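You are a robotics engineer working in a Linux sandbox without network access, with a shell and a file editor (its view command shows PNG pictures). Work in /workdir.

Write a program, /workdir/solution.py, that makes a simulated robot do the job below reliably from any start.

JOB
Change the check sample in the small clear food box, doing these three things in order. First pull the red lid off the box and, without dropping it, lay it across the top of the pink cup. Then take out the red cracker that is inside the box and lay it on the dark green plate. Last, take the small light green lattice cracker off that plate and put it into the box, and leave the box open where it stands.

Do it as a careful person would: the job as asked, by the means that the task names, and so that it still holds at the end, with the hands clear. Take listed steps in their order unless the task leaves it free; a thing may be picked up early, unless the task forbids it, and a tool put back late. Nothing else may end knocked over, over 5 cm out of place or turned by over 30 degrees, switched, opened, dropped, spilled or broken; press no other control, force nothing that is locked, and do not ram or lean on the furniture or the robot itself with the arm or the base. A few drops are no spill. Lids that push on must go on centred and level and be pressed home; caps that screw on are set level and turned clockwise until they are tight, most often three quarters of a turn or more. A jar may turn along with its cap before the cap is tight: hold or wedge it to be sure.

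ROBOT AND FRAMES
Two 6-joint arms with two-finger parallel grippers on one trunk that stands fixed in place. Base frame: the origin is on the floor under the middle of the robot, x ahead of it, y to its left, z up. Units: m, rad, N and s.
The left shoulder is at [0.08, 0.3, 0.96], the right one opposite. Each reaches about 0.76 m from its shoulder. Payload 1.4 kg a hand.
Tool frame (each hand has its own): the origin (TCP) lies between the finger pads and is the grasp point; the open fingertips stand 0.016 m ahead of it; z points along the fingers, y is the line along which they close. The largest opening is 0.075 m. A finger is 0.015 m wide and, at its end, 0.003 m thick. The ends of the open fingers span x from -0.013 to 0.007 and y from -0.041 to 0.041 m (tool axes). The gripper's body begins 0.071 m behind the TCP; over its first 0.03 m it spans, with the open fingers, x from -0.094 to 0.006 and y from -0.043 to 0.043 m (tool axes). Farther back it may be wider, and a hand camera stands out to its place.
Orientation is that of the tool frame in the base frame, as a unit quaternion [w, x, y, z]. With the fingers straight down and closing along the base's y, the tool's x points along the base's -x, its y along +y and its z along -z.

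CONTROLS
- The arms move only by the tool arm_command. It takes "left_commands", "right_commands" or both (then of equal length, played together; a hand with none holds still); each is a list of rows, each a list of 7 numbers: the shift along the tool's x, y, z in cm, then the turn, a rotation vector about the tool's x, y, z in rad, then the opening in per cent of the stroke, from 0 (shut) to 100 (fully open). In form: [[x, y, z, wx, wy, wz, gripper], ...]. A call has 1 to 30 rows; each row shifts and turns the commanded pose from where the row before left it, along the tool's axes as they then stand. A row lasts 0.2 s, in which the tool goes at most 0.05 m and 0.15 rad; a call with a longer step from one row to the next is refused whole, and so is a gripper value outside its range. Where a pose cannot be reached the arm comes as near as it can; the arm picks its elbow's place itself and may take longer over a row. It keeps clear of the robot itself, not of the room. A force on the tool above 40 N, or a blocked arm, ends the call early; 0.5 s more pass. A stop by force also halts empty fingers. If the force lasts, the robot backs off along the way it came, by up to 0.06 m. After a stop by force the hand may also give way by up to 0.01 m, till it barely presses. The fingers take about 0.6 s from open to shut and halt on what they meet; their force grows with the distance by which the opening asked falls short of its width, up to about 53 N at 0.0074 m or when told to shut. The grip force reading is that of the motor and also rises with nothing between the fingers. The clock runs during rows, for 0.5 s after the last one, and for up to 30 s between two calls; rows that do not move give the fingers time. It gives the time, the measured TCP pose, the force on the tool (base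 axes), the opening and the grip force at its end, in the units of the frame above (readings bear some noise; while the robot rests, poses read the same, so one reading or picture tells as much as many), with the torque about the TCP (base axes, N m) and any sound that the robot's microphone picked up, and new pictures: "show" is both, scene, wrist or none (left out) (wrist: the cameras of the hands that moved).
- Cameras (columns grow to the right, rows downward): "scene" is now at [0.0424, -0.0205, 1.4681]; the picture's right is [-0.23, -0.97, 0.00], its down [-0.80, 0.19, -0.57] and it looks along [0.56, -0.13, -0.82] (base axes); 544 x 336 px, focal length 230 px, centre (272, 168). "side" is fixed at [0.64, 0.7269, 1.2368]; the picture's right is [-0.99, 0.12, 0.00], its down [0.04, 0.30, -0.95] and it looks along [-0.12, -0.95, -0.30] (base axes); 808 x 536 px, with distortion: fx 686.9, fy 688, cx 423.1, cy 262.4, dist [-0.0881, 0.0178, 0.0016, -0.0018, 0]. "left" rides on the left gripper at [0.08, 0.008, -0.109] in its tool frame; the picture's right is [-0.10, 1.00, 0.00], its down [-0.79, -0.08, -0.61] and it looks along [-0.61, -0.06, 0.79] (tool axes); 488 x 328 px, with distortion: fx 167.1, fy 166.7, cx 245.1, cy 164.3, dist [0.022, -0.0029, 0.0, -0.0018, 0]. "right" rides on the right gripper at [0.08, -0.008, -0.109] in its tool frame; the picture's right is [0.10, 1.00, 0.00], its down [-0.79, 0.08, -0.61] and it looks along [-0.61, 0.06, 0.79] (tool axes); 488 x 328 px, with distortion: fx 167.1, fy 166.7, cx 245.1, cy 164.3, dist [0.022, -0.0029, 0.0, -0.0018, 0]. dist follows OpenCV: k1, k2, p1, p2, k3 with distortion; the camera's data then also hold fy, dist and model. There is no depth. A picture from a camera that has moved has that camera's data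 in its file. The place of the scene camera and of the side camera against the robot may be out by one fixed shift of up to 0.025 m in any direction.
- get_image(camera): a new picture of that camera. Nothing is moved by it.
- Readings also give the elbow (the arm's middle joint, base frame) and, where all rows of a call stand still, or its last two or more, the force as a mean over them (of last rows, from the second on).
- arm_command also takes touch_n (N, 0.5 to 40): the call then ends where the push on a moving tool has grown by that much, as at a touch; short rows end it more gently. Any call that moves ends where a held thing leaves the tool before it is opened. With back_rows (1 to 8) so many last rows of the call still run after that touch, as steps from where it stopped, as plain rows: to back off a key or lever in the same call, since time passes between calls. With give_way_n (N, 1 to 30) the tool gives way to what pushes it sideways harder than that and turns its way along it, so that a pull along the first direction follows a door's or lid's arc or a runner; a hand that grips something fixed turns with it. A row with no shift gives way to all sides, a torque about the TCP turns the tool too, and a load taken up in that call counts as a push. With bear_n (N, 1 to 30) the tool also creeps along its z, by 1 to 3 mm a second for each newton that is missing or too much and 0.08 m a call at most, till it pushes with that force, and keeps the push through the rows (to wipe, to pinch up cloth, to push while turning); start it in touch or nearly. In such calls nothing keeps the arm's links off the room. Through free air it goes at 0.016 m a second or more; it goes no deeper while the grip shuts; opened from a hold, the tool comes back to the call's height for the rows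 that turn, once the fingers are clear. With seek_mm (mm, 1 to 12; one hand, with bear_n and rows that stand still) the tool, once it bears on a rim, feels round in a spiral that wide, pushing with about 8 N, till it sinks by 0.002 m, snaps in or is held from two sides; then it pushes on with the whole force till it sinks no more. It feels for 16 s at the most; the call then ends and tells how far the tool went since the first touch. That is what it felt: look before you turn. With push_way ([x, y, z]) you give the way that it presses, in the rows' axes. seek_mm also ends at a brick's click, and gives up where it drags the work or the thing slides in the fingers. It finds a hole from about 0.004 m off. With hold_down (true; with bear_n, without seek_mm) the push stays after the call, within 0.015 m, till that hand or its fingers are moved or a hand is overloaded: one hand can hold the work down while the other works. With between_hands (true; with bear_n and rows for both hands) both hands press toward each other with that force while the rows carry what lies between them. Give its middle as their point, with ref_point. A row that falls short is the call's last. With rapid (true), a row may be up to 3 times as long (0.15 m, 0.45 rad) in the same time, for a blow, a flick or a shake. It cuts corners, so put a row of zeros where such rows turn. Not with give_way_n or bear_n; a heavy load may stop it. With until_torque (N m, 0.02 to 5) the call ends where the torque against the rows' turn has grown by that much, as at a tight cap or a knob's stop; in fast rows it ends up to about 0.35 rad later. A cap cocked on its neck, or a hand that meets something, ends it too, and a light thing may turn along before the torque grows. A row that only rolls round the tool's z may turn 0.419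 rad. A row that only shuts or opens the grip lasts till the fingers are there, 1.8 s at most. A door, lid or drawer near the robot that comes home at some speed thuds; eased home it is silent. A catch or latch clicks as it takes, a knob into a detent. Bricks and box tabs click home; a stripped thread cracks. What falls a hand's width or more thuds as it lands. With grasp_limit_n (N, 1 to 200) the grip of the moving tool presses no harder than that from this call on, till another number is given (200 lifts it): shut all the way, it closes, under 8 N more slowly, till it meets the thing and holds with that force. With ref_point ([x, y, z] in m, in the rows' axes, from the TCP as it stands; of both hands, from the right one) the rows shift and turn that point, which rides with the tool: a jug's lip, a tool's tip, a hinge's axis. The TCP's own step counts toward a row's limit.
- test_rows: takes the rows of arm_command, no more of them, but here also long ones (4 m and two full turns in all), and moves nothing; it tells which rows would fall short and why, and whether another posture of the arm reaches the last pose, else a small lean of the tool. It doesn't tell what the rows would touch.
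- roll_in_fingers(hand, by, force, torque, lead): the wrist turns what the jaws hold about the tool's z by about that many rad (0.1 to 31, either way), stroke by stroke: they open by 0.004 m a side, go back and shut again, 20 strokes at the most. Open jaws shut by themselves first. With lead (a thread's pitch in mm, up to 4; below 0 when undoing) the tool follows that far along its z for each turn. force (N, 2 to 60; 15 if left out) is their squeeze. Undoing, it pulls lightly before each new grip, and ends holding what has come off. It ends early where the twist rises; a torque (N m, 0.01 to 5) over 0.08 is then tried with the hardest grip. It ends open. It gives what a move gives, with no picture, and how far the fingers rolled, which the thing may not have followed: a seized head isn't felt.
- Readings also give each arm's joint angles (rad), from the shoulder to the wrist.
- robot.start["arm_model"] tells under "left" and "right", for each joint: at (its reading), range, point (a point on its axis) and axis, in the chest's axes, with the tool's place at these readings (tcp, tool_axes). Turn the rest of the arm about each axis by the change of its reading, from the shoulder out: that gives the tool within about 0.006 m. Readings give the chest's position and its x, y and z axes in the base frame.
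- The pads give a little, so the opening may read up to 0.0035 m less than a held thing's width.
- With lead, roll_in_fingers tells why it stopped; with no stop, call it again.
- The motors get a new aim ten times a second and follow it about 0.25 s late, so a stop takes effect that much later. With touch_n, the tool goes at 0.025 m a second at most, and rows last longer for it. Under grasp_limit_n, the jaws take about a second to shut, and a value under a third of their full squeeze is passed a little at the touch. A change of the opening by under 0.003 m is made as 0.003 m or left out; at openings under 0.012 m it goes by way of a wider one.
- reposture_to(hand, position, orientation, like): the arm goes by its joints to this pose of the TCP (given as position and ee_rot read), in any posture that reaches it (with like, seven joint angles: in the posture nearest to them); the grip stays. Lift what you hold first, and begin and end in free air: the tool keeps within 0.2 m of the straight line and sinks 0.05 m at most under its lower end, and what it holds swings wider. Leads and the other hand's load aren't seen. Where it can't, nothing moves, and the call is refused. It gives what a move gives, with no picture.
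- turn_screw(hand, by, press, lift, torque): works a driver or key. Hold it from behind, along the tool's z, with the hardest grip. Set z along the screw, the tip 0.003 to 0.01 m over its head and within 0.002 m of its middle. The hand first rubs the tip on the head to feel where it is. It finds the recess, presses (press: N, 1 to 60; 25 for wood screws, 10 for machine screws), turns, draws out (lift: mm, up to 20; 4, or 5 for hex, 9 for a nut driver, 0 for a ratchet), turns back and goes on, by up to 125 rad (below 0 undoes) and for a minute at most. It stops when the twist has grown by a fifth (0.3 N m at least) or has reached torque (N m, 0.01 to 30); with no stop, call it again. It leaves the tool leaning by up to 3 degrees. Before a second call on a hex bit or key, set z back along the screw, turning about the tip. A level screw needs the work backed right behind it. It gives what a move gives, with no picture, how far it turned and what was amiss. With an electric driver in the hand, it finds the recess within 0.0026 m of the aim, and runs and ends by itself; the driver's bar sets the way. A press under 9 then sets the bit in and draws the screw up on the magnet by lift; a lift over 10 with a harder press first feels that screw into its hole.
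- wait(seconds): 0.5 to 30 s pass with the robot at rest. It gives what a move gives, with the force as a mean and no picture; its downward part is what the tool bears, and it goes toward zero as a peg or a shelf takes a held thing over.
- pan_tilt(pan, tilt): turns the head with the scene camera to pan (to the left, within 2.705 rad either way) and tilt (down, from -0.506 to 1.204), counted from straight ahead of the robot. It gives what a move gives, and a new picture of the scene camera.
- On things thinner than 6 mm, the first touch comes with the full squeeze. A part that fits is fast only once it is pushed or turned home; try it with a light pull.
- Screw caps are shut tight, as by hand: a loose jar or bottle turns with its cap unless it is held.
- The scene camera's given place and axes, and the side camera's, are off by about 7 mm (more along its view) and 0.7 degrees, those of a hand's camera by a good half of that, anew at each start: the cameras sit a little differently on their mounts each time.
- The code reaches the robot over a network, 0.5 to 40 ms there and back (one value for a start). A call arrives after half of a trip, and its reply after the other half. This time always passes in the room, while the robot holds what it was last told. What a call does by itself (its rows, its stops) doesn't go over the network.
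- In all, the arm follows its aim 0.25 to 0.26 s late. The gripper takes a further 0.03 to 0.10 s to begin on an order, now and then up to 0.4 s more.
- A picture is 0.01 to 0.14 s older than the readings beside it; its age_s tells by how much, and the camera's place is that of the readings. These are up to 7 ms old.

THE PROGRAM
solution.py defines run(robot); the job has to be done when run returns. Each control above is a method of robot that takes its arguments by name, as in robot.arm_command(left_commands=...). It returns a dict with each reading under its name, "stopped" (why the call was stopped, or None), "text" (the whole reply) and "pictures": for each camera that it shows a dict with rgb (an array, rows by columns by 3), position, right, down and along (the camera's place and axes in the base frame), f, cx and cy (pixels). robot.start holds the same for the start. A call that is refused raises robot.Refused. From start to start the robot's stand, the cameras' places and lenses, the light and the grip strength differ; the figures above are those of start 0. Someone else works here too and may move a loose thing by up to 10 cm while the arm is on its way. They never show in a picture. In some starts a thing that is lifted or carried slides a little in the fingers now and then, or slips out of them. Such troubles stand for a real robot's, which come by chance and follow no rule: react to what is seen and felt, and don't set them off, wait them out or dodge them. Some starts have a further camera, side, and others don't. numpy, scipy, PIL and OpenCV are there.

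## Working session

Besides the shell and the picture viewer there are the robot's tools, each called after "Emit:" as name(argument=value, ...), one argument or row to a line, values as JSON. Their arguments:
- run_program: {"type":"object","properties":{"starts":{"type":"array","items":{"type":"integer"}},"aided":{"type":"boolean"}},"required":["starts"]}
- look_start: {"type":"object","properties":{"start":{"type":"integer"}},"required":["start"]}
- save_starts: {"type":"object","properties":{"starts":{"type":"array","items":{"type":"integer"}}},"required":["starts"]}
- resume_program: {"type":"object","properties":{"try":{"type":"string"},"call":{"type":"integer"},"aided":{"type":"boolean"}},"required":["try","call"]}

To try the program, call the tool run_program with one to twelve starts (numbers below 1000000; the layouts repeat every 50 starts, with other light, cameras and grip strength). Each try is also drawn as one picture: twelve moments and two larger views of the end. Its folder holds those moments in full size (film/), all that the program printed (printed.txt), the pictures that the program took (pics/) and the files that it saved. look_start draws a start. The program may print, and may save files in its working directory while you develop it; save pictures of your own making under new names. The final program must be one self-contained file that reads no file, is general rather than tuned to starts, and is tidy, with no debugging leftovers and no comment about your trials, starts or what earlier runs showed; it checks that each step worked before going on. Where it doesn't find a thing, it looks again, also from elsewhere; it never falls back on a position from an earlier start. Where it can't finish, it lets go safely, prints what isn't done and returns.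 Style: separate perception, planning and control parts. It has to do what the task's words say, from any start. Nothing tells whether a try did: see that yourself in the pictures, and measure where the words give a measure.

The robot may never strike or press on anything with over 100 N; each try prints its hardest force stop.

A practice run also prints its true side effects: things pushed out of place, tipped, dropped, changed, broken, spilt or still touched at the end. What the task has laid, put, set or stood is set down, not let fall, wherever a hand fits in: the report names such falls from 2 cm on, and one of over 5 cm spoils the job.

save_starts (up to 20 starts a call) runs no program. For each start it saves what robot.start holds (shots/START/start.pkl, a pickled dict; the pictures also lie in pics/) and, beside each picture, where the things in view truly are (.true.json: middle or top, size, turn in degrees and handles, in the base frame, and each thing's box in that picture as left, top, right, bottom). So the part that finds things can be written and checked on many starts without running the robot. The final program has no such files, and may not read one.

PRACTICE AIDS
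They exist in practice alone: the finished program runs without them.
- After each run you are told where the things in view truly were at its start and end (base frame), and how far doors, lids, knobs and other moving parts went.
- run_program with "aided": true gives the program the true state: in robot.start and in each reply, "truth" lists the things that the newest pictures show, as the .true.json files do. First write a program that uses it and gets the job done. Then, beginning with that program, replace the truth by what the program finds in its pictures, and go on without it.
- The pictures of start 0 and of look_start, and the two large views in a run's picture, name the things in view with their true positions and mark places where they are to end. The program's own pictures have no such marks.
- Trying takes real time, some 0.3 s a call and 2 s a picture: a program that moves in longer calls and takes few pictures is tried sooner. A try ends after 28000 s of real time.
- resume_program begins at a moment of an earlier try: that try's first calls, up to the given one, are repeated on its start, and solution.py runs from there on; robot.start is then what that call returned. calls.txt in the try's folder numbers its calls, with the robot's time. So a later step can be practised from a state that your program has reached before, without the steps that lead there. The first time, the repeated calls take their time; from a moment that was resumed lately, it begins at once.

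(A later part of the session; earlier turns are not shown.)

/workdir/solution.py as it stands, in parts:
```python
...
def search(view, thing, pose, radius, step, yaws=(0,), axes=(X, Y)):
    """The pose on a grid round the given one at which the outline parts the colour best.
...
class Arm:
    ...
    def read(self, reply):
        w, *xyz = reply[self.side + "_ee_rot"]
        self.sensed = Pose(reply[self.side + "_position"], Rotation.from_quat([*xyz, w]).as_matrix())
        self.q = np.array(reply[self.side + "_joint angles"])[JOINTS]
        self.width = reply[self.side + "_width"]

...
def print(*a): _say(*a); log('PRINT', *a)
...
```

```bash
cd /workdir && cat src/b_perception.py
```

```text
# ---------------------------------------------------------------------------------- perception

def leeway(xy=0.0, z=0.0, lean=0.0, yaw=0.0):
    """How far a pose is expected to be off, as spreads of its six parts."""
    return np.r_[xy, xy, z, np.radians([lean, lean, yaw])]


FIXED = leeway()


class View:
    """A picture, the pose of its camera, and for each colour how much a pixel speaks for it."""

    def __init__(self, picture):
        u, _, v = np.linalg.svd(np.c_[picture["right"], picture["down"], picture["along"]])
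        self.pose = Pose(picture["position"], u @ v)
        self.focal = np.array([picture["f"], picture.get("fy", picture["f"])])
        self.centre = np.array([picture["cx"], picture["cy"]]) - 0.5
        self.distortion = np.array(picture.get("dist", np.zeros(5)), float)
        self.rgb = picture["rgb"].astype(np.float32)
        self.smooth = cv2.GaussianBlur(self.rgb, (0, 0), 0.7) + 4
        warm = np.log(self.smooth[..., 0] / self.smooth[..., 1])
        blue = np.log(self.smooth[..., 2] / self.smooth[..., 1])
        value = self.smooth.max(2)
        tint = warm + 0.8 * blue     # alike for wood, walls and greys, whatever the light
        plain = (abs(tint) < 0.3) & (value > 40) & (value < 240)
        self.tint = tint - (np.median(tint[plain]) if plain.any() else 0)
        depth = warm - 1.8 * blue
        red = binary_fill_holes((self.tint > 0.5) & (depth > 0.85))     # highlights leave holes
        green = binary_fill_holes(self.tint < -0.55)
        hand = (value < 66) & (np.ptp(self.smooth, axis=2) < 22) & (abs(self.tint) < 0.3)
        evidence = {"red": red, "pink": (self.tint > 0.28) & (depth < 0.8), "green": green,
                    "black": -1.8 * np.log(value),
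                    "clear": 6 * (blue - warm)}      # clear plastic pales the wood behind it
        hidden = {"red": hand, "pink": hand | red, "green": hand | red, "black": np.zeros_like(hand),
                  "clear": hand | (abs(self.tint) > 0.2)}
        self.evidence = {colour: image.astype(np.float32) for colour, image in evidence.items()}
        self.hidden = {colour: image.astype(np.float32) for colour, image in hidden.items()}

    def project(self, points):
        """Pixels of points that are given in the camera's frame."""
        depth = np.maximum(points[..., 2], 1e-3)
        x, y = points[..., 0] / depth, points[..., 1] / depth
        k1, k2, p1, p2, _ = self.distortion
        r2 = np.minimum(x * x + y * y, 5)
        bend = 1 + k1 * r2 + k2 * r2 * r2
        return np.stack([x * bend + 2 * p1 * x * y + p2 * (r2 + 2 * x * x),
                         y * bend + 2 * p2 * x * y + p1 * (r2 + 2 * y * y)], -1) * self.focal + self.centre

    def on_level(self, pixels, height):
        """Where the rays through the pixels meet a level plane."""
        flat = (np.asarray(pixels, float).reshape(-1, 1, 2) - self.centre) / self.focal
        flat = cv2.undistortPoints(flat, np.eye(3), self.distortion)[:, 0]
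        rays = np.c_[flat, np.ones(len(flat))] @ self.pose.R.T
        return self.pose.p + rays * ((height - self.pose.p[2]) / np.minimum(rays[:, 2:], -1e-3))

    def shows(self, pixels):
        return np.all((pixels > 1) & (pixels < np.array(self.rgb.shape[1::-1]) - 2), -1)

    def overlooks(self, thing):
        """Whether the thing's middle is in the picture and seen from above, so that its place can be told."""
        middle = thing.pose @ thing.parts[0].mean(0)
        ray = self.pose.p - middle
        return ray[2] > 0.6 * length(ray[:2]) and self.shows(self.project(self.pose.inverse() @ middle))

    def blobs(self, mask, least):
        """The pixels of each connected patch of a mask, largest first."""
        count, labels, stats, _ = cv2.connectedComponentsWithStats(mask.astype(np.uint8))
        order = sorted(range(1, count), key=lambda k: -stats[k, cv2.CC_STAT_AREA])
        return [np.argwhere(labels == k)[:, ::-1] for k in order if stats[k, cv2.CC_STAT_AREA] >= least]


def sample(image, pixels):
    return map_coordinates(image, [pixels[..., 1], pixels[..., 0]], order=1, mode="nearest")


def outline(view, camera, thing, pose, spacing=2.5):
    """Points of a thing (in its own frame) on its silhouette, their pixels and outward normals."""
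    seen_from = camera.inverse() @ pose
    flat = lambda points: (100 * points[:, :2] / points[:, 2:]).astype(np.float32)
    solids = [solid[(seen_from @ solid)[:, 2] > 0.015] for solid in thing.parts + thing.covers]
    loops = {k: solid[cv2.convexHull(flat(seen_from @ solid), returnPoints=False).ravel()]
             for k, solid in enumerate(solids) if len(solid) > 3}
    points, ways = [np.zeros((0, 3))], [np.zeros((0, 3))]
    for k in range(len(thing.parts)):
        if k not in loops:
            continue
        loop = np.vstack([loops[k], loops[k][:1]])
        corners = view.project(seen_from @ loop)
        lengths = np.linalg.norm(np.diff(np.clip(corners, -50, 650), axis=0), axis=1) + 1e-6
        if len(solids[k]) < len(thing.parts[k]):      # cut off near the camera: that edge is not its own
            depth = (seen_from @ loop)[:, 2]
            lengths[np.maximum(depth[1:], depth[:-1]) < 0.05] = 1e-6
        run = np.r_[0, np.cumsum(lengths)]
        at = np.arange(0.5, run[-1], max(spacing, run[-1] / 200))
        edge = np.searchsorted(run, at) - 1
        way = loop[edge + 1] - loop[edge]
        here = loop[edge] + way * ((at - run[edge]) / lengths[edge])[:, None]
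        others = [flat(seen_from @ other) for m, other in loops.items() if m != k]
        bare = [all(cv2.pointPolygonTest(other, tuple(spot), True) < -0.5 for other in others)
                for spot in flat(seen_from @ here).tolist()]
        points.append(here[bare])
        ways.append(way[bare])
    points, ways = np.vstack(points), np.vstack(ways)
    pixels = view.project(seen_from @ points)
    along = view.project(seen_from @ (points + 1e-3 * ways)) - pixels
    along /= np.linalg.norm(along, axis=1, keepdims=True) + 1e-12
    return points, pixels, np.c_[along[:, 1], -along[:, 0]]


def in_sight(view, colour, pixels, margin):
    """Which points of an outline are in the picture, with nothing in front on either side."""
    hidden = view.hidden[colour]
    return view.shows(pixels) & (sample(hidden, pixels - margin) + sample(hidden, pixels + margin) < 0.5)


def find_edges(view, colour, pixels, normals, reach):
    """How far along each normal the colour ends; NaN where it doesn't, or where that is hidden."""
    offsets = np.arange(-reach - 3, reach + 3.1, 0.5)
    lines = pixels[:, None] + offsets[:, None] * normals[:, None]
    evidence = sample(view.evidence[colour], lines)
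    fall = np.zeros_like(evidence)
    for k in (1, 2, 3):
        fall[:, 6:-6] += (evidence[:, 6 - k:-6 - k] - evidence[:, 6 + k:k - 6]) / 3
    shown = view.shows(lines)
    edge = fall > (0.3 if colour == "clear" else 0.55)
    edge &= (fall >= np.roll(fall, 1, 1)) & (fall >= np.roll(fall, -1, 1))
    edge &= np.roll(shown, 5, 1) & np.roll(shown, -5, 1)
    edge &= in_sight(view, colour, lines, 2.5 * normals[:, None])
    nearest = np.clip(np.where(edge, abs(offsets), np.inf).argmin(1), 6, len(offsets) - 7)
    across = lines[np.arange(len(lines))[:, None], nearest[:, None] + np.arange(-5, 6)]
    layers = [view.evidence[colour]] if colour == "clear" else np.moveaxis(view.rgb, 2, 0)
    profile = np.stack([sample(layer, across) for layer in layers], -1)
    profile -= profile[:, -2:].mean(1, keepdims=True)
    inside = profile[:, :2].mean(1, keepdims=True)
    share = (profile * inside).sum(2) / ((inside ** 2).sum(2) + 1e-6)
    return np.where(edge.any(1), offsets[nearest] - 2.75 + 0.5 * np.clip(share, 0, 1).sum(1), np.nan)


def search(view, thing, pose, radius, step, yaws=(0,), axes=(X, Y)):
    """The pose on a grid round the given one at which the outline parts the colour best.

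    Returns it with the share of the outline that does; hidden parts count little.
    """
    ticks = np.arange(-round(radius / step), round(radius / step) + 1) * step
    shifts = np.array([a * axes[0] + b * axes[1] for a in ticks for b in ticks])
    best = (pose, 0.0)
    for yaw in yaws:
        turned = pose.turned(about(UP, yaw))
        points, _, normals = outline(view, view.pose, thing, turned)
        if len(points) < 8:
            continue
        every = max(1, len(points) // 60)
        points, normals = points[::every], normals[::every]
        seen = view.pose.inverse() @ (turned @ points + shifts[:, None])
        pixels = view.project(seen)
        margin = (1.5 + 0.7 * step * view.focal[0] / np.maximum(seen[..., 2:], 0.03)) * normals
        evidence, visible = view.evidence[thing.colour], in_sight(view, thing.colour, pixels, margin)
        fall = sample(evidence, pixels - margin) - sample(evidence, pixels + margin)
        score = (np.clip(fall, 0, 1) * visible).mean(1) / (0.5 + 0.5 * visible.mean(1))
        rank = score - 0.02 * np.linalg.norm(shifts, axis=1) / radius - 1e-4 * abs(yaw)
        if rank.max() > best[1]:
            best = (turned.shifted(shifts[rank.argmax()]), float(rank.max()))
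    return best


class Guess:
    """A thing in a fit: its expected pose, its leeway, and afterwards how well it was seen."""

    def __init__(self, thing, leeway_, start=None, needed=0.25):
        self.thing, self.leeway, self.needed = thing, leeway_, needed
        self.expected = thing.pose
        self.pose = thing.pose if start is None else start
        self.support = 0.0


def fit(view, guesses, camera_leeway=FIXED, pivot=None, reaches=(12, 6, 3, 2)):
    """Moves the camera and the things till their outlines lie on the picture's edges.

    Returns the camera's correction, as a step about the pivot.
    """
    spread = np.concatenate([camera_leeway] + [g.leeway for g in guesses])
    free = np.flatnonzero(spread)
    steps = np.concatenate([np.zeros(6)] + [g.expected.step_to(g.pose) for g in guesses])

    def poses(steps):
        return view.pose.nudged(steps[:6], pivot), [g.expected.nudged(s) for g, s in
                                                    zip(guesses, steps[6:].reshape(-1, 6))]

    def misfits(steps):
        camera, placed = poses(steps)
        return [((view.project(camera.inverse() @ pose @ points) - pixels) * normals).sum(1)
                for pose, (points, pixels, normals, _) in zip(placed, marks)]

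    for reach in reaches:
        camera, placed = poses(steps)
        marks = []
        for guess, pose in zip(guesses, placed):
            points, pixels, normals = outline(view, camera, guess.thing, pose)
            offsets = find_edges(view, guess.thing.colour, pixels, normals, reach)
            found = np.isfinite(offsets)
            marks.append((points[found], (pixels + offsets[:, None] * normals)[found], normals[found],
                          max(25, in_sight(view, guess.thing.colour, pixels, 2.5 * normals).sum())))
        for _ in range(4):
            misfit = np.concatenate(misfits(steps))
            slopes = np.stack([np.concatenate(misfits(steps + 1e-5 * unit)) - misfit
                               for unit in np.eye(len(steps))[free]], 1) / 1e-5
            weighted = slopes.T / (1 + (misfit / max(0.5, reach / 4)) ** 2)
            strain = np.where(free < 6, 0, steps[free] / spread[free])
            prior = 2 / spread[free] ** 2 / (1 + (strain / 2) ** 2)
            steps[free] -= np.linalg.solve(weighted @ slopes + np.diag(prior),
                                           weighted @ misfit + prior * steps[free])
    for guess, pose, misfit, mark in zip(guesses, poses(steps)[1], misfits(steps), marks):
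        guess.pose, guess.support = pose, float((abs(misfit) < 1.2).sum() / mark[3])
    view.pose = view.pose.nudged(steps[:6], pivot)
    return steps[:6]


def find_own_fingers(view, opening):
    """For a view in tool axes: how far the fingers lie from their due place, and how well seen."""
    fingers = make_fingers(opening)
    fingers.pose = Pose()
    *across, along = view.pose.R.T
    guesses = []
    for depth in (0, -0.005, 0.005, -0.01, 0.01, -0.015, 0.015):
        start, _ = search(view, fingers, Pose(depth * along), 0.012, 0.0015, axes=across)
        guesses.append(Guess(fingers, leeway(xy=0.006, z=0.006), start))
        fit(view, guesses[-1:], reaches=(4, 3, 2))
    best = max(guesses, key=lambda guess: guess.support)
    return best.pose.p, best.support


def find_other_fingers(view, tool, opening, radius):
    """The shift that puts the other hand's fingers where they are seen at the lid, or None."""
    fingers = make_fingers(opening)
    fingers.pose = tool
    start, _ = search(view, fingers, tool, radius, 0.0015)
    guess = Guess(fingers, leeway(xy=radius, z=0.002), start)
    fit(view, [guess], reaches=(4, 3, 2))
    return guess.pose.p - tool.p if guess.support > 0.5 else None


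def seen_elsewhere(view, thing):
    """Whether the view clearly shows the thing away from where it is thought to be."""
    near, far = (search(view, thing, thing.pose, radius, 0.008)[1] for radius in (0.024, 0.112))
    return far > max(0.55, near + 0.25)


def survey(view, lid, cup, plate):
    """Finds the three things and the height of their table in a picture from the head."""
    patches = view.blobs(view.evidence["green"] > 0, 300)
    if not patches:
        return False
    below = view.pose.p[2] - 1
    rim = view.on_level(patches[0], below)[:, :2].astype(np.float32)
    table = view.pose.p[2] - PLATE_RADIUS / cv2.minEnclosingCircle(rim)[1] - PLATE_RIM
    guesses = []
    for thing in (plate, lid, cup):
        middle = thing.parts[0][:, 2].mean()
        best = (None, 0.0)
        for patch in view.blobs(view.evidence[thing.colour] > 0, 60)[:5]:
            place = view.on_level(patch.mean(0), table + middle)[0] - middle * UP
            if guesses and length(place - guesses[0].pose.p) > 0.5:
                continue
            yaws = (0,) if thing.round else range(-90, 90, 10)
            best = max(best, search(view, thing, upright(place), 0.03, 0.006, yaws), key=itemgetter(1))
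        if best[1] < 0.5:
            return False
        thing.pose = best[0]
        guesses.append(Guess(thing, leeway(xy=0.05, yaw=0 if thing.round else 20)))
    rise = fit(view, guesses, leeway(z=0.05), reaches=(6, 3, 2))[:3]
    for guess in guesses:
        guess.thing.pose = guess.pose.shifted(-rise)
    return min(g.support for g in guesses) > 0.45


def disc(size):
    return cv2.getStructuringElement(cv2.MORPH_ELLIPSE, (size, size))


def cracker_masks(view, colour):
    """Pixels that may belong to the cracker, with the gaps to bridge (the box's flange makes wide ones).

    On the plate, the green cracker is told by its light bars.
    """
    if colour == "red":
        return [(view.tint > least + 2 / view.smooth.max(2), 9) for least in (0.11, 0.3)]
    light = view.smooth[..., 1] + 10
    bars = light > 1.13 * cv2.morphologyEx(light, cv2.MORPH_OPEN, disc(11))
    return [(view.tint < -0.11 - 2 / view.smooth.max(2), 9), (bars & (view.tint < -0.3), 5)]


def find_crackers(view, colour, floor_under):
    """The places on the table, the plate or the box's floor where such a cracker is seen to lie."""
    places = []
    for mask, gap in cracker_masks(view, colour):
        mask = cv2.morphologyEx(mask.astype(np.uint8), cv2.MORPH_OPEN, np.ones((2, 2), np.uint8))
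        for patch in view.blobs(cv2.morphologyEx(mask, cv2.MORPH_CLOSE, disc(gap)), 20):
            if len(patch) > 4000 or not view.shows(patch).all():
                continue
            hull = cv2.convexHull(patch.astype(np.float32))[:, 0] - 0.5
            place = view.on_level(hull.mean(0), floor_under(view.pose.p))[0]
            rim = view.on_level(hull, floor_under(place) + CRACKER_MIDDLE)
            ray = (rim.mean(0) - view.pose.p) / length(rim.mean(0) - view.pose.p)
            across = np.cross(ray, UP) / length(np.cross(ray, UP))
            along = np.cross(UP, across)
            width, depth = np.ptp(rim @ across), np.ptp(rim @ along) * -ray[2]
            if 0.02 < width < 0.04 and 0.012 < depth < 0.04 and len(patch) > 0.55 * cv2.contourArea(hull):
                middle = sum(axis * ((rim @ axis).min() + (rim @ axis).max()) / 2 for axis in (across, along))
                if all(length(middle[:2] - other[:2]) > 0.02 for other in places):
                    places.append(middle + floor_under(middle) * UP)
    return places


class Room:
    """What is known of the things on the table, kept up to date from the cameras."""

    def __init__(self):
        self.lid, self.box, self.cup, self.plate = make_lid(), make_box(), make_cup(), make_plate()
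        self.landmarks = [self.lid, self.plate, self.cup]     # what stands still and can be seen
        self.seen = set()

    @property
    def table(self):
        return self.plate.pose.p[2]

    @property
    def box_middle(self):
        return self.box.pose.p + BOX_FLOOR * UP

    @property
    def plate_middle(self):
        return self.plate.pose.p + PLATE_FLOOR * UP

    def in_box(self, place):
        return bool(np.all(abs(self.box.pose.inverse() @ place)[:2] < (0.075, 0.04)))

    def on_plate(self, place, margin=0.0):
        return length((place - self.plate.pose.p)[:2]) < PLATE_RADIUS - margin

    def vessel_at(self, place):
        return self.plate if self.on_plate(place) else self.box

    def near_work(self, place):
        """Whether a cracker can have got to the place: the plate, the box, or the table round the box."""
        return self.on_plate(place) or length(place - self.box_middle) < 0.16

    def floor_under(self, place):
        if self.on_plate(place):
            radii, heights = (0.02, 0.055, PLATE_RADIUS), (PLATE_FLOOR, 0.009, PLATE_RIM)
            return self.table + np.interp(length((place - self.plate.pose.p)[:2]), radii, heights)
        return self.table + (BOX_FLOOR if self.in_box(place) else 0)

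    def update(self, view, camera_leeway, pivot, lid_leeway=None):
        """Fits the camera and the things in view to one another; returns the camera's correction.

        Beyond the nearest thing, faint ones are left out and those seen from the side keep their poses.
        A lid that is being carried takes part with the leeway given for it.
        """
        guesses = [guess for guess in (self.locate(view, thing) for thing in self.landmarks) if guess]
        guesses.sort(key=lambda guess: length(guess.pose.p - pivot))
        guesses[1:] = [guess for guess in guesses[1:] if guess.leeway is not FIXED]
        sidelong = {guess.thing for guess in guesses[1:] if not view.overlooks(guess.thing)}
        if lid_leeway is not None:
            start, score = search(view, self.lid, self.lid.pose, 0.032, 0.008, (-8, 0, 8))
            guesses += [Guess(self.lid, lid_leeway, start)] * (score > 0.15)
        step = fit(view, guesses, camera_leeway, pivot) if guesses else None
        self.seen = {guess.thing for guess in guesses if guess.support > guess.needed}
        for guess in guesses:
            if guess.thing in self.seen - sidelong:
                guess.thing.pose = guess.pose
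        return step if self.seen else np.zeros(6)

    @staticmethod
    def locate(view, thing):
        """A guess at where a thing stands: near its last place or, in a view from above, farther off."""
        start, score = search(view, thing, thing.pose, 0.032, 0.008, (0,) if thing.round else (-8, 0, 8))
        if score < 0.7 and view.overlooks(thing):
            yaws = (0,) if thing.round else range(-40, 41, 10)
            elsewhere, better = search(view, thing, thing.pose, 0.128, 0.008, yaws)
            if better > max(0.55, score + 0.15):
                return Guess(thing, leeway(xy=0.1, yaw=0 if thing.round else 30), elsewhere, 0.5)
        if score > 0.4:
            return Guess(thing, leeway(xy=0.004, yaw=0 if thing.round else 4), start)
        return Guess(thing, FIXED) if score > 0.2 else None

    def take_bearings(self, view, camera_leeway, pivot, things, radius):
        """Fits the camera alone to things whose poses are known; returns its correction or None."""
        first, shift = things[0], np.zeros(3)
        if radius:
            shift = first.pose.p - search(view, first, first.pose, radius, radius / 6)[0].p
        view.pose = view.pose.shifted(shift)
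        guesses = [Guess(thing, FIXED) for thing in things]
        step = fit(view, guesses, camera_leeway, pivot + shift, (16, 10, 6, 4, 3, 2))
        return step + np.r_[shift, 0, 0, 0] if guesses[0].support > 0.3 else None

    def shift_all(self, shift):
        for thing in self.landmarks:
            thing.pose = thing.pose.shifted(shift)
```

```bash
cd /workdir && cat src/d_control.py
```

```text
# ------------------------------------------------------------------------------------- control

class Arm:
    """One arm. Goals are given in the room's frame; what its camera sees corrects its readings."""

    def __init__(self, robot, side):
        self.robot, self.side = robot, side
        self.inward = 1 if side == "right" else -1     # the way to the other arm, along y
        start = robot.start
        chest = Pose(start["chest position"], np.transpose(start["chest axes"]))
        self.links = Linkage(start["arm_model"][side], chest)
        self.shift, self.twist = np.zeros(3), np.eye(3)
        self.mount_shift, self.mount_support = np.zeros(3), 0.0
        self.last_look = None
        self.read(start)
        self.command = self.sensed
        self.jaws = self.width
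        self.view_of(start["pictures"][side])

    def read(self, reply):
        w, *xyz = reply[self.side + "_ee_rot"]
        self.sensed = Pose(reply[self.side + "_position"], Rotation.from_quat([*xyz, w]).as_matrix())
        self.q = np.array(reply[self.side + "_joint angles"])[JOINTS]
        self.width = reply[self.side + "_width"]

    @property
    def pose(self):
        return Pose(self.sensed.p + self.shift, self.twist @ self.sensed.R)

    def as_read(self, goal):
        return Pose(goal.p - self.shift, self.twist.T @ goal.R)

    def correct(self, step):
        self.shift = self.shift + step[:3]
        self.twist = rotation(step[3:]) @ self.twist

    def forget(self):
        """In another posture the readings are off in another way."""
        self.shift, self.twist = self.shift / 2, rotation(rotation_vector(self.twist) / 2)
        self.last_look = None

    def holds(self, openings):
        return self.jaws == 0 and openings[0] < self.width < openings[1]

    def solve(self, goal, near):
        return self.links.solve(self.as_read(goal), near)

    def freedom(self, goal, near):
        return self.links.freedom(self.as_read(goal), near)

    def view_of(self, picture):
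        """A view from the hand's camera, whose place on the hand is checked against the fingers."""
        view = View(picture)
        mount = view.pose = self.sensed.inverse() @ view.pose
        if self.mount_support < 0.9 and self.width > STROKE - 0.0005:
            shift, support = find_own_fingers(view, self.width)
            if support > self.mount_support:
                self.mount_shift, self.mount_support = -shift, support
        view.pose = self.pose @ mount.shifted(self.mount_shift)
        return view

    def view(self):
        return self.view_of(self.robot.get_image(camera=self.side)["pictures"][self.side])

    def doubt(self):
        """How far the hand may be from where it is thought to be; it grows as the joints turn."""
        if self.last_look is None:
            return leeway(xy=0.012, z=0.012, lean=3, yaw=3)
        return min(1.0, 0.25 + length(self.q - self.last_look)) * leeway(xy=0.012, z=0.003, lean=3, yaw=3)

    def aim(self):
        return self.links.solve(self.command, self.q, 0.0)[0]

    def aim_for(self, goal):
        """The commanded angles that bring the joints to the goal against their friction."""
        error = self.solve(goal, self.q)[0] - self.q
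        lead, way = self.aim() - self.q, np.sign(error)
        pushing = error + way * np.clip(way * lead, 0.7 * STICTION, 0.03)
        return self.q + np.where(abs(error) > 0.2 * STICTION, pushing, 0.8 * lead)

    def rows_to(self, aim, count):
        """Rows that ease the command to the given angles."""
        start, rows = self.aim(), []
        for share in (1 - np.cos(np.pi * np.arange(1, count + 1) / count)) / 2:
            pose = self.links.pose(start + share * (self.links.within(aim, 0.015) - start))
            step = self.command.inverse() @ pose
            rows.append([*map(float, 100 * step.p), *map(float, rotation_vector(step.R)), self.percent()])
            self.command = pose
        return rows

    def percent(self):
        return float(np.clip(100 * self.jaws / STROKE, 0, 100))

    def move(self, goal, speed=1.0):
        stop = drive({self: self.aim_for(goal)}, speed)["stopped"] or ""
        require("left the tool" not in stop, f"the {self.side} hand has lost what it held")
        require(not stop, f"the {self.side} hand has met something")

    def settle(self, goal, tolerance=0.0015, speed=1.0):
        """Moves to the goal and corrects till the readings agree with it."""
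        reachable = self.links.pose(self.solve(goal, self.q)[0])
        for _ in range(7):
            miss = self.sensed.step_to(reachable)
            if length(miss[:3]) < tolerance and length(miss[3:]) < 0.02:
                break
            self.move(goal, speed)

    def swing(self, goal, posture):
        """A long move through free air, into the posture nearest to the given one."""
        q, _ = self.links.solve(self.as_read(goal), posture, 0.05)
        for _ in range(2):
            reply = drive({self: q})
            if not reply["stopped"]:
                return
        raise Trouble(f"the {self.side} arm is held up")

    def set_jaws(self, opening, force=200):
        self.jaws = opening
        rows = [[0, 0, 0, 0, 0, 0, self.percent()]] * 3
        self.read(self.robot.arm_command(**{self.side + "_commands": rows}, grasp_limit_n=force))


def drive(aims, speed=1.0):
    """Takes one or both arms together to the commanded angles given for each."""
    count = 3
    for arm, aim in aims.items():
        start = arm.aim()
        way = [arm.links.pose(start + share * (aim - start)) for share in np.linspace(0, 1, 5)]
        steps = [4 * a.step_to(b) for a, b in zip(way, way[1:])]
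        rows = max(max(length(step[:3]) / 0.022, length(step[3:]) / 0.085) for step in steps)
        count = max(count, int(np.ceil(rows / speed)))
    commands = {arm.side + "_commands": arm.rows_to(aim, count) for arm, aim in aims.items()}
    robot = next(iter(aims)).robot
    for first in range(0, count, 30):
        reply = robot.arm_command(**{name: rows[first:first + 30] for name, rows in commands.items()})
        cut_short = [arm for arm in aims
                     if reply["stopped"] or arm.side + " hand out of reach" in reply["text"]]
        for arm in aims:
            arm.read(reply)
            if arm in cut_short:
                arm.command = arm.sensed
        if cut_short:
            break
    return reply
```

```bash
cd /workdir && sed -n 1,300p src/e_job.py
```

```text
# ----------------------------------------------------------------------------------------- job

LID_GRIP = (0.011, 0.02)         # openings at which the jaws hold the lid's rim,
BOX_GRIP = (0.068, 0.0747)       # the bottom of the box,
CRACKER_GRIP = (0.018, 0.036)    # and a cracker
CRACKER_FORCE = 5
HOVER = 0.09

HELD_STILL = leeway(xy=0.002, z=0.002, lean=0.4, yaw=1)    # leeways of the lid in the left hand
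SLID = leeway(xy=0.005, z=0.002, lean=2, yaw=1)
CARRIED = leeway(xy=0.01, z=0.01, lean=4, yaw=4)


def attempt(step, tries, recover=None):
    """Does a step; where it goes wrong, recovers and does it again."""
    for count in range(1, tries + 1):
        try:
            if recover and count > 1:
                recover()
            return step()
        except Trouble as trouble:
            if count == tries:
                raise
            print(f"Trying again: {trouble}.")


class Workplace:
    """The two arms and the room, tied to one another by the cameras."""

    def __init__(self, robot):
        self.robot = robot
        self.left, self.right = Arm(robot, "left"), Arm(robot, "right")
        self.room = Room()

    def look(self, arm, lid_leeway=None, doubt=None):
        """Updates the room, and a hand's place in it, from that hand's camera."""
        view = arm.view()
        arm.correct(self.room.update(view, arm.doubt() if doubt is None else doubt, arm.pose.p, lid_leeway))
        if self.room.seen:
            arm.last_look = arm.q
        return view

    def head_views(self):
        """Views from the head: as it stood at first, then turned to either side, then raised."""
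        pan, tilt = self.robot.start["head pan, tilt"]
        for turn, nod in ((0, 0), (0.3, 0), (-0.3, 0), (0, -0.25)):
            yield View(self.robot.pan_tilt(pan=pan + turn, tilt=tilt + nod)["pictures"]["scene"])

    def look_round(self):
        """Updates the room from one view of the head after the other."""
        for view in self.head_views():
            self.room.update(view, leeway(xy=0.02, z=0.02, lean=1, yaw=1), view.pose.p)
            yield view

    def make_sure_of(self, thing):
        """Turns to the head's camera for a thing that the last picture did not show."""
        require(thing in self.room.seen or any(thing in self.room.seen for _ in self.look_round()),
                f"the {thing.name} is not in sight")

    def find_things(self):
        room, right = self.room, self.right
        views = chain([View(self.robot.start["pictures"]["scene"])], self.head_views())
        require(any(survey(view, room.lid, room.cup, room.plate) for view in views),
                "the box, the cup and the plate were not all found")
        right.move(right.pose.shifted([-0.02, 0, 0.06]))
        right.swing(plan_lookout(right, room.lid.pose.p), CAMERA_UP_POSTURE)
        self.look(right, doubt=leeway(xy=0.03, z=0.02, lean=3, yaw=3))
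        share = -0.6 * right.shift    # of the disagreement, most lies with the head's camera
        room.shift_all(share)
        right.correct(np.r_[share, 0, 0, 0])


class LidWork:
    """Pulls the lid off the box, stands the box back, and lays the lid on the cup."""

    def __init__(self, work):
        self.work, self.room, self.left, self.right = work, work.room, work.left, work.right
        self.home = None     # where the box stood
        self.grip = None     # the left hand against the lid, while it holds it
        self.clasp = None    # the right hand against the box, while it holds it

    def move_lid(self):
        attempt(self.work.find_things, 2)
        attempt(self.open_box, 5, self.regroup)
        attempt(self.set_box_back, 2)
        self.lay_lid(attempt(self.bring_lid_to_cup, 4, self.bring_lid_back))

    # Looking

    def take_left_bearings(self, doubt, things, radius):
        view = self.left.view()
        step = self.room.take_bearings(view, doubt, self.left.pose.p, things, radius)
        if step is not None:
            self.left.correct(step)
        return view

    def sight_left_fingers(self, radius):
        left = self.left
        shift = find_other_fingers(self.work.look(self.right), left.pose, left.width, radius)
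        if shift is not None:
            left.correct(np.r_[shift, 0, 0, 0])

    def watch_lid(self, lid_leeway):
        """Checks that the left hand still has the lid, and sees how it sits in the fingers."""
        lid = self.room.lid
        require(self.left.holds(LID_GRIP), "the lid has slipped from the left hand")
        lid.pose = self.left.pose @ self.grip.inverse()
        self.work.look(self.right, lid_leeway)
        self.grip = lid.pose.inverse() @ self.left.pose

    # Opening

    def open_box(self):
        if not self.grip:
            self.pinch_lid()
        if not self.clasp:
            self.lift_box()
            self.clasp_box()
        self.pull_lid()
        self.peel_lid()

    def approach_lid(self):
        """Brings the open left hand before the edge of the lid; returns its heading and dip."""
        left, right, room, lid = self.left, self.right, self.room, self.room.lid
        stand = lid.pose
        if not self.clasp:
            right.settle(plan_lookout(right, stand.p), 0.01)
        left.jaws = 0.045
        left.swing(pinch_pose(stand.shifted(-0.03 * X), -70, 2, 0.07, 0.10), LEVEL_POSTURE)
        self.work.look(right)
        self.work.make_sure_of(lid)
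        require(length(lid.pose.p - stand.p) < 0.015, "the box has been moved")
        heading, dip = plan_pinch(left, lid.pose, plan_clasp(right, self.home or lid.pose, HANDOVER_HEIGHT))
        self.take_left_bearings(left.doubt(), [lid, room.cup, room.plate], 0.042)
        for gap, height in ((0.04, 0.015), (0.02, 0)):
            left.settle(pinch_pose(lid.pose, heading, dip, gap, height), 0.003)
            self.sight_left_fingers(0.018)
            require(lid in room.seen and length(lid.pose.p - stand.p) < 0.015, "the box has been moved")
            self.take_left_bearings(leeway(xy=0.0005, z=0.008, lean=0.1, yaw=0.1), [lid], 0)
            self.sight_left_fingers(0.006)
        return heading, dip

    def pinch_lid(self):
        """Slides the left jaws over the lid's edge till the box is seen to yield, and shuts them."""
        left, room, lid = self.left, self.room, self.room.lid
        heading, dip = self.approach_lid()
        stand = lid.pose
        left.settle(pinch_pose(lid.pose, heading, dip, 0.012))
        for push in (0.001, 0.004, 0.007):
            before = lid.pose
            left.settle(pinch_pose(lid.pose, heading, dip, -push), speed=0.3)
            self.work.look(self.right)
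            require(length(lid.pose.p - stand.p) < 0.02, "the box has been moved")
            if (before.inverse() @ lid.pose).p[1] < -0.0007:
                break
        self.home = self.home or stand
        left.set_jaws(0)
        require(left.holds(LID_GRIP), "the left hand has missed the lid's edge")
        self.grip = lid.pose.inverse() @ left.pose
        room.landmarks.remove(lid)

    def lift_box(self):
        """Lifts the shut box by its lid to where the right hand can get at its bottom."""
        left, room, lid = self.left, self.room, self.room.lid
        handover = plan_clasp(self.right, self.home, HANDOVER_HEIGHT)
        left.move(left.pose.shifted(0.015 * UP), 0.5)
        for _ in range(2):
            left.settle(handover @ self.grip, 0.003, 0.5)
            self.watch_lid(CARRIED)
        require(lid in room.seen and lid.pose.p[2] > room.table + 0.02, "the box has not come up")

    def clasp_box(self):
        right, lid = self.right, self.room.lid
        for back, height in ((0.06, 0.05), (0.032, 0), (0.018, 0)):
            right.settle(clasp_pose(lid.pose, back, height), 0.003 if back > 0.02 else 0.001)
            self.watch_lid(HELD_STILL)
        for _ in range(3):
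            right.settle(clasp_pose(lid.pose), speed=0.3)
            self.watch_lid(HELD_STILL)
            if (lid.pose.inverse() @ right.pose @ FINGERTIP)[0] > CLASP_SPOT[0] - 0.002:
                break
        right.set_jaws(0)
        require(right.holds(BOX_GRIP), "the right hand has missed the box")
        self.clasp = lid.pose.inverse() @ right.pose
        self.watch_lid(HELD_STILL)
        self.clasp = lid.pose.inverse() @ right.pose

    def pull_lid(self):
        """Both hands pull, harder step by step, till the lid's seal lets go."""
        left, right = self.left, self.right
        way = self.room.lid.pose.R @ [0.05, 0.2, 1]
        pulls = {left: (way, np.array([0, 0, 0.012])), right: (-way, np.array([0, -0.025, 0.01]))}
        rest = {arm: (arm.aim(), arm.links.yielding(arm.q, *pull)) for arm, pull in pulls.items()}
        apart = left.pose.p - right.pose.p
        for force in range(4, 37, 2):
            reply = drive({arm: aim + force * lead for arm, (aim, lead) in rest.items()}, 0.3)
            held = left.holds(LID_GRIP) and right.holds(BOX_GRIP)
            if "pop" in reply["text"] or not held or (left.pose.p - right.pose.p - apart) @ way > 0.015:
                break
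        drive({arm: aim for arm, (aim, _) in rest.items()}, 0.5)
        require(left.holds(LID_GRIP) and right.holds(BOX_GRIP), "a hand has slipped off in the pull")

    def peel_lid(self):
        """Rolls the box away under the lid till its far rim is out, slides the lid aside and rolls back."""
        left, right, lid = self.left, self.right, self.room.lid
        box = right.pose @ self.clasp.inverse()
        hand, held = left.pose.shifted(0.008 * UP), right.pose.shifted(0.008 * UP)
        for roll in (12.5, 16, 19, 22):
            require(right.holds(BOX_GRIP), "the box has slipped from the right hand")
            goals = {left: hand.shifted(box.R @ [0, 0.002, 0.002]),
                     right: held.turned(about(box.R[:, 0], roll), hand @ FINGERTIP)}
            for _ in range(2):
                drive({arm: arm.aim_for(goal) for arm, goal in goals.items()}, 0.4)
            for _ in range(2):
                left.move(hand.shifted(box.R @ [0, 0.016, 0.002]), 0.4)
            right.move(held, 0.5)
            self.watch_lid(SLID)
            if (self.clasp @ right.pose.inverse() @ lid.pose).p[1] > 0.009:
                return
        raise Trouble("the lid does not come free")

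    # Putting down

    def lower_box(self, lid_offset):
        """Takes the clasped box down at its home till the fingers touch the table; returns its stand."""
        left, right = self.left, self.right
        stand = plan_clasp(right, self.home, 0) @ Pose([0.004, 0, 0])
        for height in (0.018, 0.002):
            goals = {right: stand.shifted(height * UP) @ self.clasp}
            if left.holds(LID_GRIP):
                goals[left] = stand.shifted(max(height, 0.007) * UP) @ lid_offset @ self.grip
            for _ in range(2):
                drive({arm: arm.aim_for(goal) for arm, goal in goals.items()}, 0.4)
            if left in goals:
                self.watch_lid(SLID)
        box = right.pose @ self.clasp.inverse()
        return upright(np.r_[box.p[:2], (right.pose @ FINGERTIP_HEEL)[2]], box.yaw)

    def draw_off(self, stand):
        """Draws the open right hand back. Returns whether the box, which tends to stick in it, stayed."""
        right, held = self.right, self.right.pose
        for back in (0.028, 0.042, 0.056):
            right.move(held.shifted(stand.R @ [-back, 0, 0]), 0.3)
            right.set_jaws(0.069)
            free = right.width < 0.0705
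            right.set_jaws(STROKE)
            if free:
                right.move(held.shifted(stand.R @ [-0.06, 0, 0.06]), 0.5)
                return True
        return False

    def stand_box(self, lid_offsets):
        """Stands the clasped box at its home. The lid holds it back while the right hand lets go."""
        left, right, room = self.left, self.right, self.room
        for offset in lid_offsets:
            stand = self.lower_box(offset)
            right.set_jaws(STROKE)
            for _ in range(2 * left.holds(LID_GRIP)):
                left.settle(stand @ offset @ self.grip, 0.001, 0.4)
                self.watch_lid(SLID)
            if self.draw_off(stand):
                self.clasp = None
                room.box.pose = upright(np.r_[(stand @ [-0.006, 0, 0])[:2], room.table], stand.yaw)
                return
            right.set_jaws(0)
        raise Trouble("the box sticks in the right hand")

    def set_box_back(self):
        left, box = self.left, self.room.box
        if self.clasp:
            self.stand_box([lid_as_hook(0.005, 0.014), lid_as_hook(0.008, 0.012), lid_as_hook(0.008, 0.017)])
        left.move(left.pose.shifted(box.pose.R @ [0, 0.003, 0.025]), 0.4)
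        left.move(left.pose.shifted(box.pose.R @ [0.02, 0.015, 0.03]), 0.5)
        self.right.move(clasp_pose(box.pose, 0.054, 0.14, 34))

    def bring_lid_to_cup(self):
        """Carries the lid beside the cup and then over it, where only the left camera still sees the cup."""
        left, room, cup = self.left, self.room, self.room.cup
        place = cup.pose.p
        self.right.move(plan_cup_lookout(cup.pose, self.home))
        self.watch_lid(CARRIED)
        self.work.make_sure_of(cup)
        require(length(cup.pose.p - place) < 0.03, "the cup has been moved")
        place, over = cup.pose.p, lid_on_cup(cup.pose, plan_lid_yaw(left, self.grip, room), 0.038)
        left.settle(over.shifted([-0.02, 0.09, 0]) @ self.grip, 0.006, 0.6)
        self.watch_lid(CARRIED)
        require(length(cup.pose.p - place) < 0.012, "the cup has been moved")
        left.settle(over @ self.grip, 0.003, 0.6)
        self.watch_lid(CARRIED)
        require(length(cup.pose.p - place) < 0.012 and not seen_elsewhere(left.view(), cup),
                "the cup has been moved")
        return over.yaw

    def bring_lid_back(self):
        self.watch_lid(CARRIED)
        self.left.settle(self.room.box.pose.shifted([0, 0.03, 0.08]) @ self.grip, 0.006, 0.6)

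    def lay_lid(self, yaw):
```

```bash
cd /workdir && sed -n 301,600p src/e_job.py
```

```text
        left, room, lid = self.left, self.room, self.room.lid
        resting = lid_on_cup(room.cup.pose, yaw)
        room.landmarks.remove(room.cup)
        left.settle(resting.shifted(0.016 * UP) @ self.grip, 0.002, 0.5)
        self.watch_lid(CARRIED)
        left.settle(resting.shifted(0.005 * UP) @ self.grip, 0.0015, 0.4)
        for _ in range(3):
            left.move(resting.shifted(-0.004 * UP) @ self.grip, 0.3)
            self.watch_lid(CARRIED)
            if lid.pose.p[2] < resting.p[2] + 0.005:
                break
        self.leave_lid(0.034)
        left.move(pinch_pose(room.box.pose, -66, 2, 0.12, 0.11))
        self.work.look(self.right, CARRIED)
        require(lid in room.seen and lid.pose.lean < 8 and length(lid.pose.p - resting.p) < 0.02,
                "the lid does not lie on the cup")
        lid.pose = upright(np.r_[lid.pose.p[:2], resting.p[2]], lid.pose.yaw)
        room.landmarks += [lid, room.box]

    def leave_lid(self, opening):
        left = self.left
        left.set_jaws(opening)
        self.grip = None
        left.move(left.pose.shifted(self.room.lid.pose.R @ [0, 0.03, 0]), 0.4)
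        left.move(left.pose.shifted([-0.02, 0.06, 0.05]))

    # When something has gone wrong

    def regroup(self):
        """Gets ready to open the box anew. A right hand that still has the box keeps it."""
        left, right, room, lid = self.left, self.right, self.room, self.room.lid
        if not (self.clasp and right.holds(BOX_GRIP)):
            self.put_down()
        elif not left.holds(LID_GRIP):
            self.leave_lid(0.045)
            right.settle(plan_clasp(right, self.home, HANDOVER_HEIGHT) @ self.clasp, 0.003, 0.5)
            lid.pose = right.pose @ self.clasp.inverse()
            room.landmarks = [lid, room.plate, room.cup]

    def put_down(self):
        """Stands the box on the table with the lid on it, and takes both hands away."""
        left, right, room, lid = self.left, self.right, self.room, self.room.lid
        if self.clasp and right.holds(BOX_GRIP):
            self.stand_box([Pose()] * 2)
        elif right.pose.p[2] < room.table + 0.1:
            right.set_jaws(STROKE)
            right.move(right.pose.shifted(lid.pose.R @ [-0.04, 0, 0.02]), 0.5)
        self.clasp = None
        right.move(plan_lookout(right, (self.home or lid.pose).p))
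        if self.grip and left.holds(LID_GRIP):
            stand = room.box.pose or self.home
            left.settle(stand.shifted((lid.pose.p[2] - stand.p[2]) * UP) @ self.grip, 0.005, 0.5)
            left.settle(stand.shifted(0.002 * UP) @ self.grip, 0.003, 0.5)
            lid.pose = stand
        if left.pose.p[2] < room.table + 0.12:
            self.leave_lid(0.045)
        lid.pose = upright(np.r_[lid.pose.p[:2], room.table], lid.pose.yaw)
        room.landmarks, self.grip = [lid, room.plate, room.cup], None
        self.work.look(right)

    def let_go(self):
        if self.home and self.room.box not in self.room.landmarks:
            self.put_down()


class CrackerWork:
    """Exchanges the two crackers, each with the hand that gets at it best."""

    def __init__(self, work):
        self.work, self.room = work, work.room
        self.hand = None     # the arm that is at work
        self.places = {}     # where each cracker was last seen or let go
        self.spot = None     # the place on the plate that is meant for the red one
        self.misses = {work.left: 0, work.right: 0}

    def take_out_red(self):
        self.get_ready()
        self.move_cracker("red")

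    def put_in_green(self):
        self.move_cracker("green")

    def check_all(self):
        """Looks the result over, mends what has come out of place, and takes the hand away."""
        room = self.room
        self.travel(plan_overview(self.hand, room))
        for colour in ("red", "green"):
            if not self.has_arrived(colour):
                self.move_cracker(colour)
        self.stand_by()
        self.work.make_sure_of(room.lid)
        require(length((room.lid.pose.p - room.cup.pose.p)[:2]) < 0.03, "the lid is not where it was laid")

    # Looking

    def notice(self, view, colour, within=0.3):
        """Notes where the view shows the cracker, if that is not too far from its last place."""
        last = self.places[colour]
        places = [place for place in find_crackers(view, colour, self.room.floor_under)
                  if length(place - last) < within and self.room.near_work(place)]
        if places:
            self.places[colour] = min(places, key=lambda place: length(place - last))
        return bool(places)

    def views(self):
        """Views of the table: from where the hand is, from over the plate and the box, from the head."""
        hand, room = self.hand, self.room
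        yield self.work.look(hand)
        for place in sorted((room.box_middle, room.plate_middle), key=lambda p: length(p - hand.pose.p)):
            pose, _ = rate_reach(hand, place, room)
            if pose:
                self.travel(drawn_back(pose, 0.13))
                yield self.work.look(hand)
        self.travel(plan_overview(hand, room))
        yield self.work.look(hand)
        hand.move(plan_standby(hand, room))
        yield from self.work.look_round()

    def find(self, colour):
        """Where the cracker lies, from a view that also shows the plate or the box there."""
        for view in self.views():
            if self.notice(view, colour) and self.room.vessel_at(self.places[colour]) in self.room.seen:
                return self.places[colour]
        raise Trouble(f"the {colour} cracker is nowhere to be seen")

    def has_arrived(self, colour):
        place = self.find(colour)
        return self.room.on_plate(place, 0.02) if colour == "red" else self.room.in_box(place)

    def find_goal(self, colour):
        """Where the held cracker is to go, from a view that shows the plate or the box."""
        require(self.hand.holds(CRACKER_GRIP), f"the {colour} cracker has slipped from the fingers")
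        vessel = self.room.vessel_at(self.goal(colour))
        for view in self.views():
            if colour == "red":
                self.notice(view, "green", 0.11)
            if vessel in self.room.seen:
                return self.goal(colour)
        raise Trouble(f"the {vessel.name} is not in sight")

    def goal(self, colour):
        if colour == "green":
            return self.room.box_middle
        self.spot = plan_spot_on_plate(self.room, self.places["green"], self.spot)
        return self.spot

    # Moving

    def get_ready(self):
        room, right = self.room, self.work.right
        self.places = {"red": room.box_middle, "green": room.plate_middle}
        right.move(right.pose.shifted([-0.02, -0.03, 0.03]))
        for arm in (self.work.left, right):
            arm.jaws = CRACKER_OPENING
            arm.swing(plan_standby(arm, room), down_posture(arm))
            arm.forget()

    def choose_hand(self, places):
        """Goes on with the hand that gets at all the places best and misses least; the other stands by."""
        def merit(arm):
            reach = min(rate_reach(arm, place, self.room)[1] for place in places)
            return reach + 0.06 * (arm is self.hand) - 0.06 * self.misses[arm]

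        hand = max((self.work.right, self.work.left), key=merit)
        if hand is not self.hand:
            self.stand_by()
            self.hand = hand
            hand.move(plan_overview(hand, self.room))
            self.work.look(hand)

    def stand_by(self):
        if self.hand:
            self.travel(plan_overview(self.hand, self.room))
            self.hand.move(plan_standby(self.hand, self.room))

    def travel(self, goal):
        """Moves the hand across the table, higher up where the lid or the box is in the way."""
        hand, room = self.hand, self.room
        points = hand_points(hand.width)
        way = [Pose(place, goal.R) @ points for place in np.linspace(hand.pose.p, goal.p, 12)[1:-1]]
        if min(gap_to(thing, np.vstack(way)) for thing in (room.lid, room.box)) < 0.008:
            hand.move(hand.pose.shifted(0.05 * UP))
            hand.move(goal.shifted(0.05 * UP))
        hand.settle(goal, 0.004, 0.7)

    def hover_over(self, place, locate):
        """Brings the hand over a place, located anew till it keeps still; returns the pose down there."""
        hand = self.hand
        for _ in range(5):
            self.travel(drawn_back(plan_reach(hand, place, self.room), HOVER))
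            aimed, poised, place = place, hand.q, locate()
            if length(place - aimed) < 0.01:
                pose = plan_reach(hand, place, self.room)
                if length(hand.q - poised) > 0.01:      # it had to look from elsewhere
                    self.travel(drawn_back(pose, HOVER))
                    self.work.look(hand)
                return pose
        raise Trouble("the hand finds no steady aim")

    def pick(self, colour):
        hand = self.hand
        pose = self.hover_over(self.places[colour], lambda: self.find(colour))
        for back in (0.07, 0.02):
            place = self.places[colour]
            hand.settle(drawn_back(pose, back), 0.002, 0.6)
            if self.notice(self.work.look(hand), colour, 0.04):
                require(length(self.places[colour] - place) < 0.015, f"the {colour} cracker has moved")
                pose = pose.shifted(self.places[colour] - place)
        hand.settle(pose, 0.002, 0.4)
        hand.set_jaws(0, CRACKER_FORCE)
        self.misses[hand] += not hand.holds(CRACKER_GRIP)
        require(hand.holds(CRACKER_GRIP), f"the fingers have missed the {colour} cracker")
        hand.move(drawn_back(hand.pose, HOVER), 0.5)

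    def lay(self, colour):
        hand = self.hand
        pose = self.hover_over(self.goal(colour), lambda: self.find_goal(colour))
        place = self.goal(colour)
        hand.settle(drawn_back(pose, 0.07), 0.002, 0.6)
        view = self.work.look(hand)
        if colour == "red":
            self.notice(view, "green", 0.11)
        require(hand.holds(CRACKER_GRIP), f"the {colour} cracker has slipped from the fingers")
        require(length(self.goal(colour) - place) < 0.02, f"the place for the {colour} cracker has moved")
        self.set_down(pose)
        self.places[colour] = place

    def set_down(self, pose):
        hand = self.hand
        hand.settle(drawn_back(pose, 0.015), 0.003, 0.5)
        hand.settle(pose, 0.002, 0.3)
        hand.set_jaws(CRACKER_OPENING)
        hand.move(drawn_back(hand.pose, HOVER), 0.5)

    def rise(self):
        hand = self.hand
        if not hand.holds(CRACKER_GRIP):
            hand.set_jaws(CRACKER_OPENING)
        height = hand.pose.p[2] - self.room.table
        hand.move(drawn_back(hand.pose, max(0, 0.11 - height)), 0.5)

    def move_cracker(self, colour):
        def step():
            if not (self.hand and self.hand.holds(CRACKER_GRIP)):
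                self.choose_hand([self.places[colour], self.goal(colour)])
                self.pick(colour)
            self.lay(colour)
            require(self.has_arrived(colour), f"the {colour} cracker is not in its place")

        attempt(step, 6, self.rise)

    def let_go(self):
        """Lays a cracker that is still held on the plate, and takes the hand away."""
        if self.hand:
            self.rise()
            if self.hand.holds(CRACKER_GRIP):
                pose = plan_reach(self.hand, self.goal("red"), self.room)
                self.travel(drawn_back(pose, HOVER))
                self.set_down(pose)
            self.stand_by()


def run(robot):
    work = Workplace(robot)
    lid, crackers = LidWork(work), CrackerWork(work)
    steps = {"laying the lid on the cup": lid.move_lid,
             "laying the red cracker on the plate": crackers.take_out_red,
             "putting the green cracker into the box": crackers.put_in_green,
             "checking the result": crackers.check_all}
    undone = list(steps)
    try:
        for name, step in steps.items():
            step()
            undone.remove(name)
        print("The lid lies on the cup, the red cracker on the plate, the green one in the open box.")
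    except (Trouble, robot.Refused) as trouble:
        print(f"Giving up: {trouble}. Not done: {', '.join(undone)}.")
        try:
            attempt(lid.let_go, 2)
            attempt(crackers.let_go, 2)
        except (Trouble, robot.Refused) as trouble:
            print(f"The hands may not be clear: {trouble}.")
```

```bash
cd /workdir && cat src/[a-e]_*.py > solution.py && rm -rf exp/src_v8 && cp -r src exp/src_v8 && python3 - <<'E'
import ast,re,collections
s=open('solution.py').read()
t=ast.parse(s)
defs=[]
for n in ast.walk(t):
    if isinstance(n,(ast.FunctionDef,ast.ClassDef)): defs.append(n.name)
    if isinstance(n,(ast.Import,ast.ImportFrom)): defs+= [a.asname or a.name for a in n.names]
for n in t.body:
    if isinstance(n,ast.Assign):
        for x in ast.walk(n.targets[0]):
            if isinstance(x,ast.Name): defs.append(x.id)
for d in set(defs):
    if len(re.findall(r'\b'+re.escape(d)+r'\b',s))<2: print('unused',d)
# unused locals
for f in ast.walk(t):
    if isinstance(f,ast.FunctionDef):
        st=set(x.id for x in ast.walk(f) if isinstance(x,ast.Name) and isinstance(x.ctx,ast.Store))
        st|=set(a.arg for a in f.args.args)
        ld=set(x.id for x in ast.walk(f) if isinstance(x,ast.Name) and isinstance(x.ctx,ast.Load))
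        u=st-ld-{'_','self'}
        if u: print(f.name,u)
# attributes only stored
sa=set(x.attr for x in ast.walk(t) if isinstance(x,ast.Attribute) and isinstance(x.ctx,ast.Store))
la=set(x.attr for x in ast.walk(t) if isinstance(x,ast.Attribute) and isinstance(x.ctx,ast.Load))
print('attrs',sa-la)
print(max(map(len,s.splitlines())), len(s.splitlines()))
print([l for l in s.splitlines() if re.search(r'open\(|truth|pickle|imwrite|TODO|debug',l)])
E
wc solution.py; md5sum solution.py
```

```text
unused __matmul__
attrs set()
110 1515
[]
 1515  8015 70174 solution.py
0eb265e3eaa0fb58e14514be07ff39aa  solution.py
```

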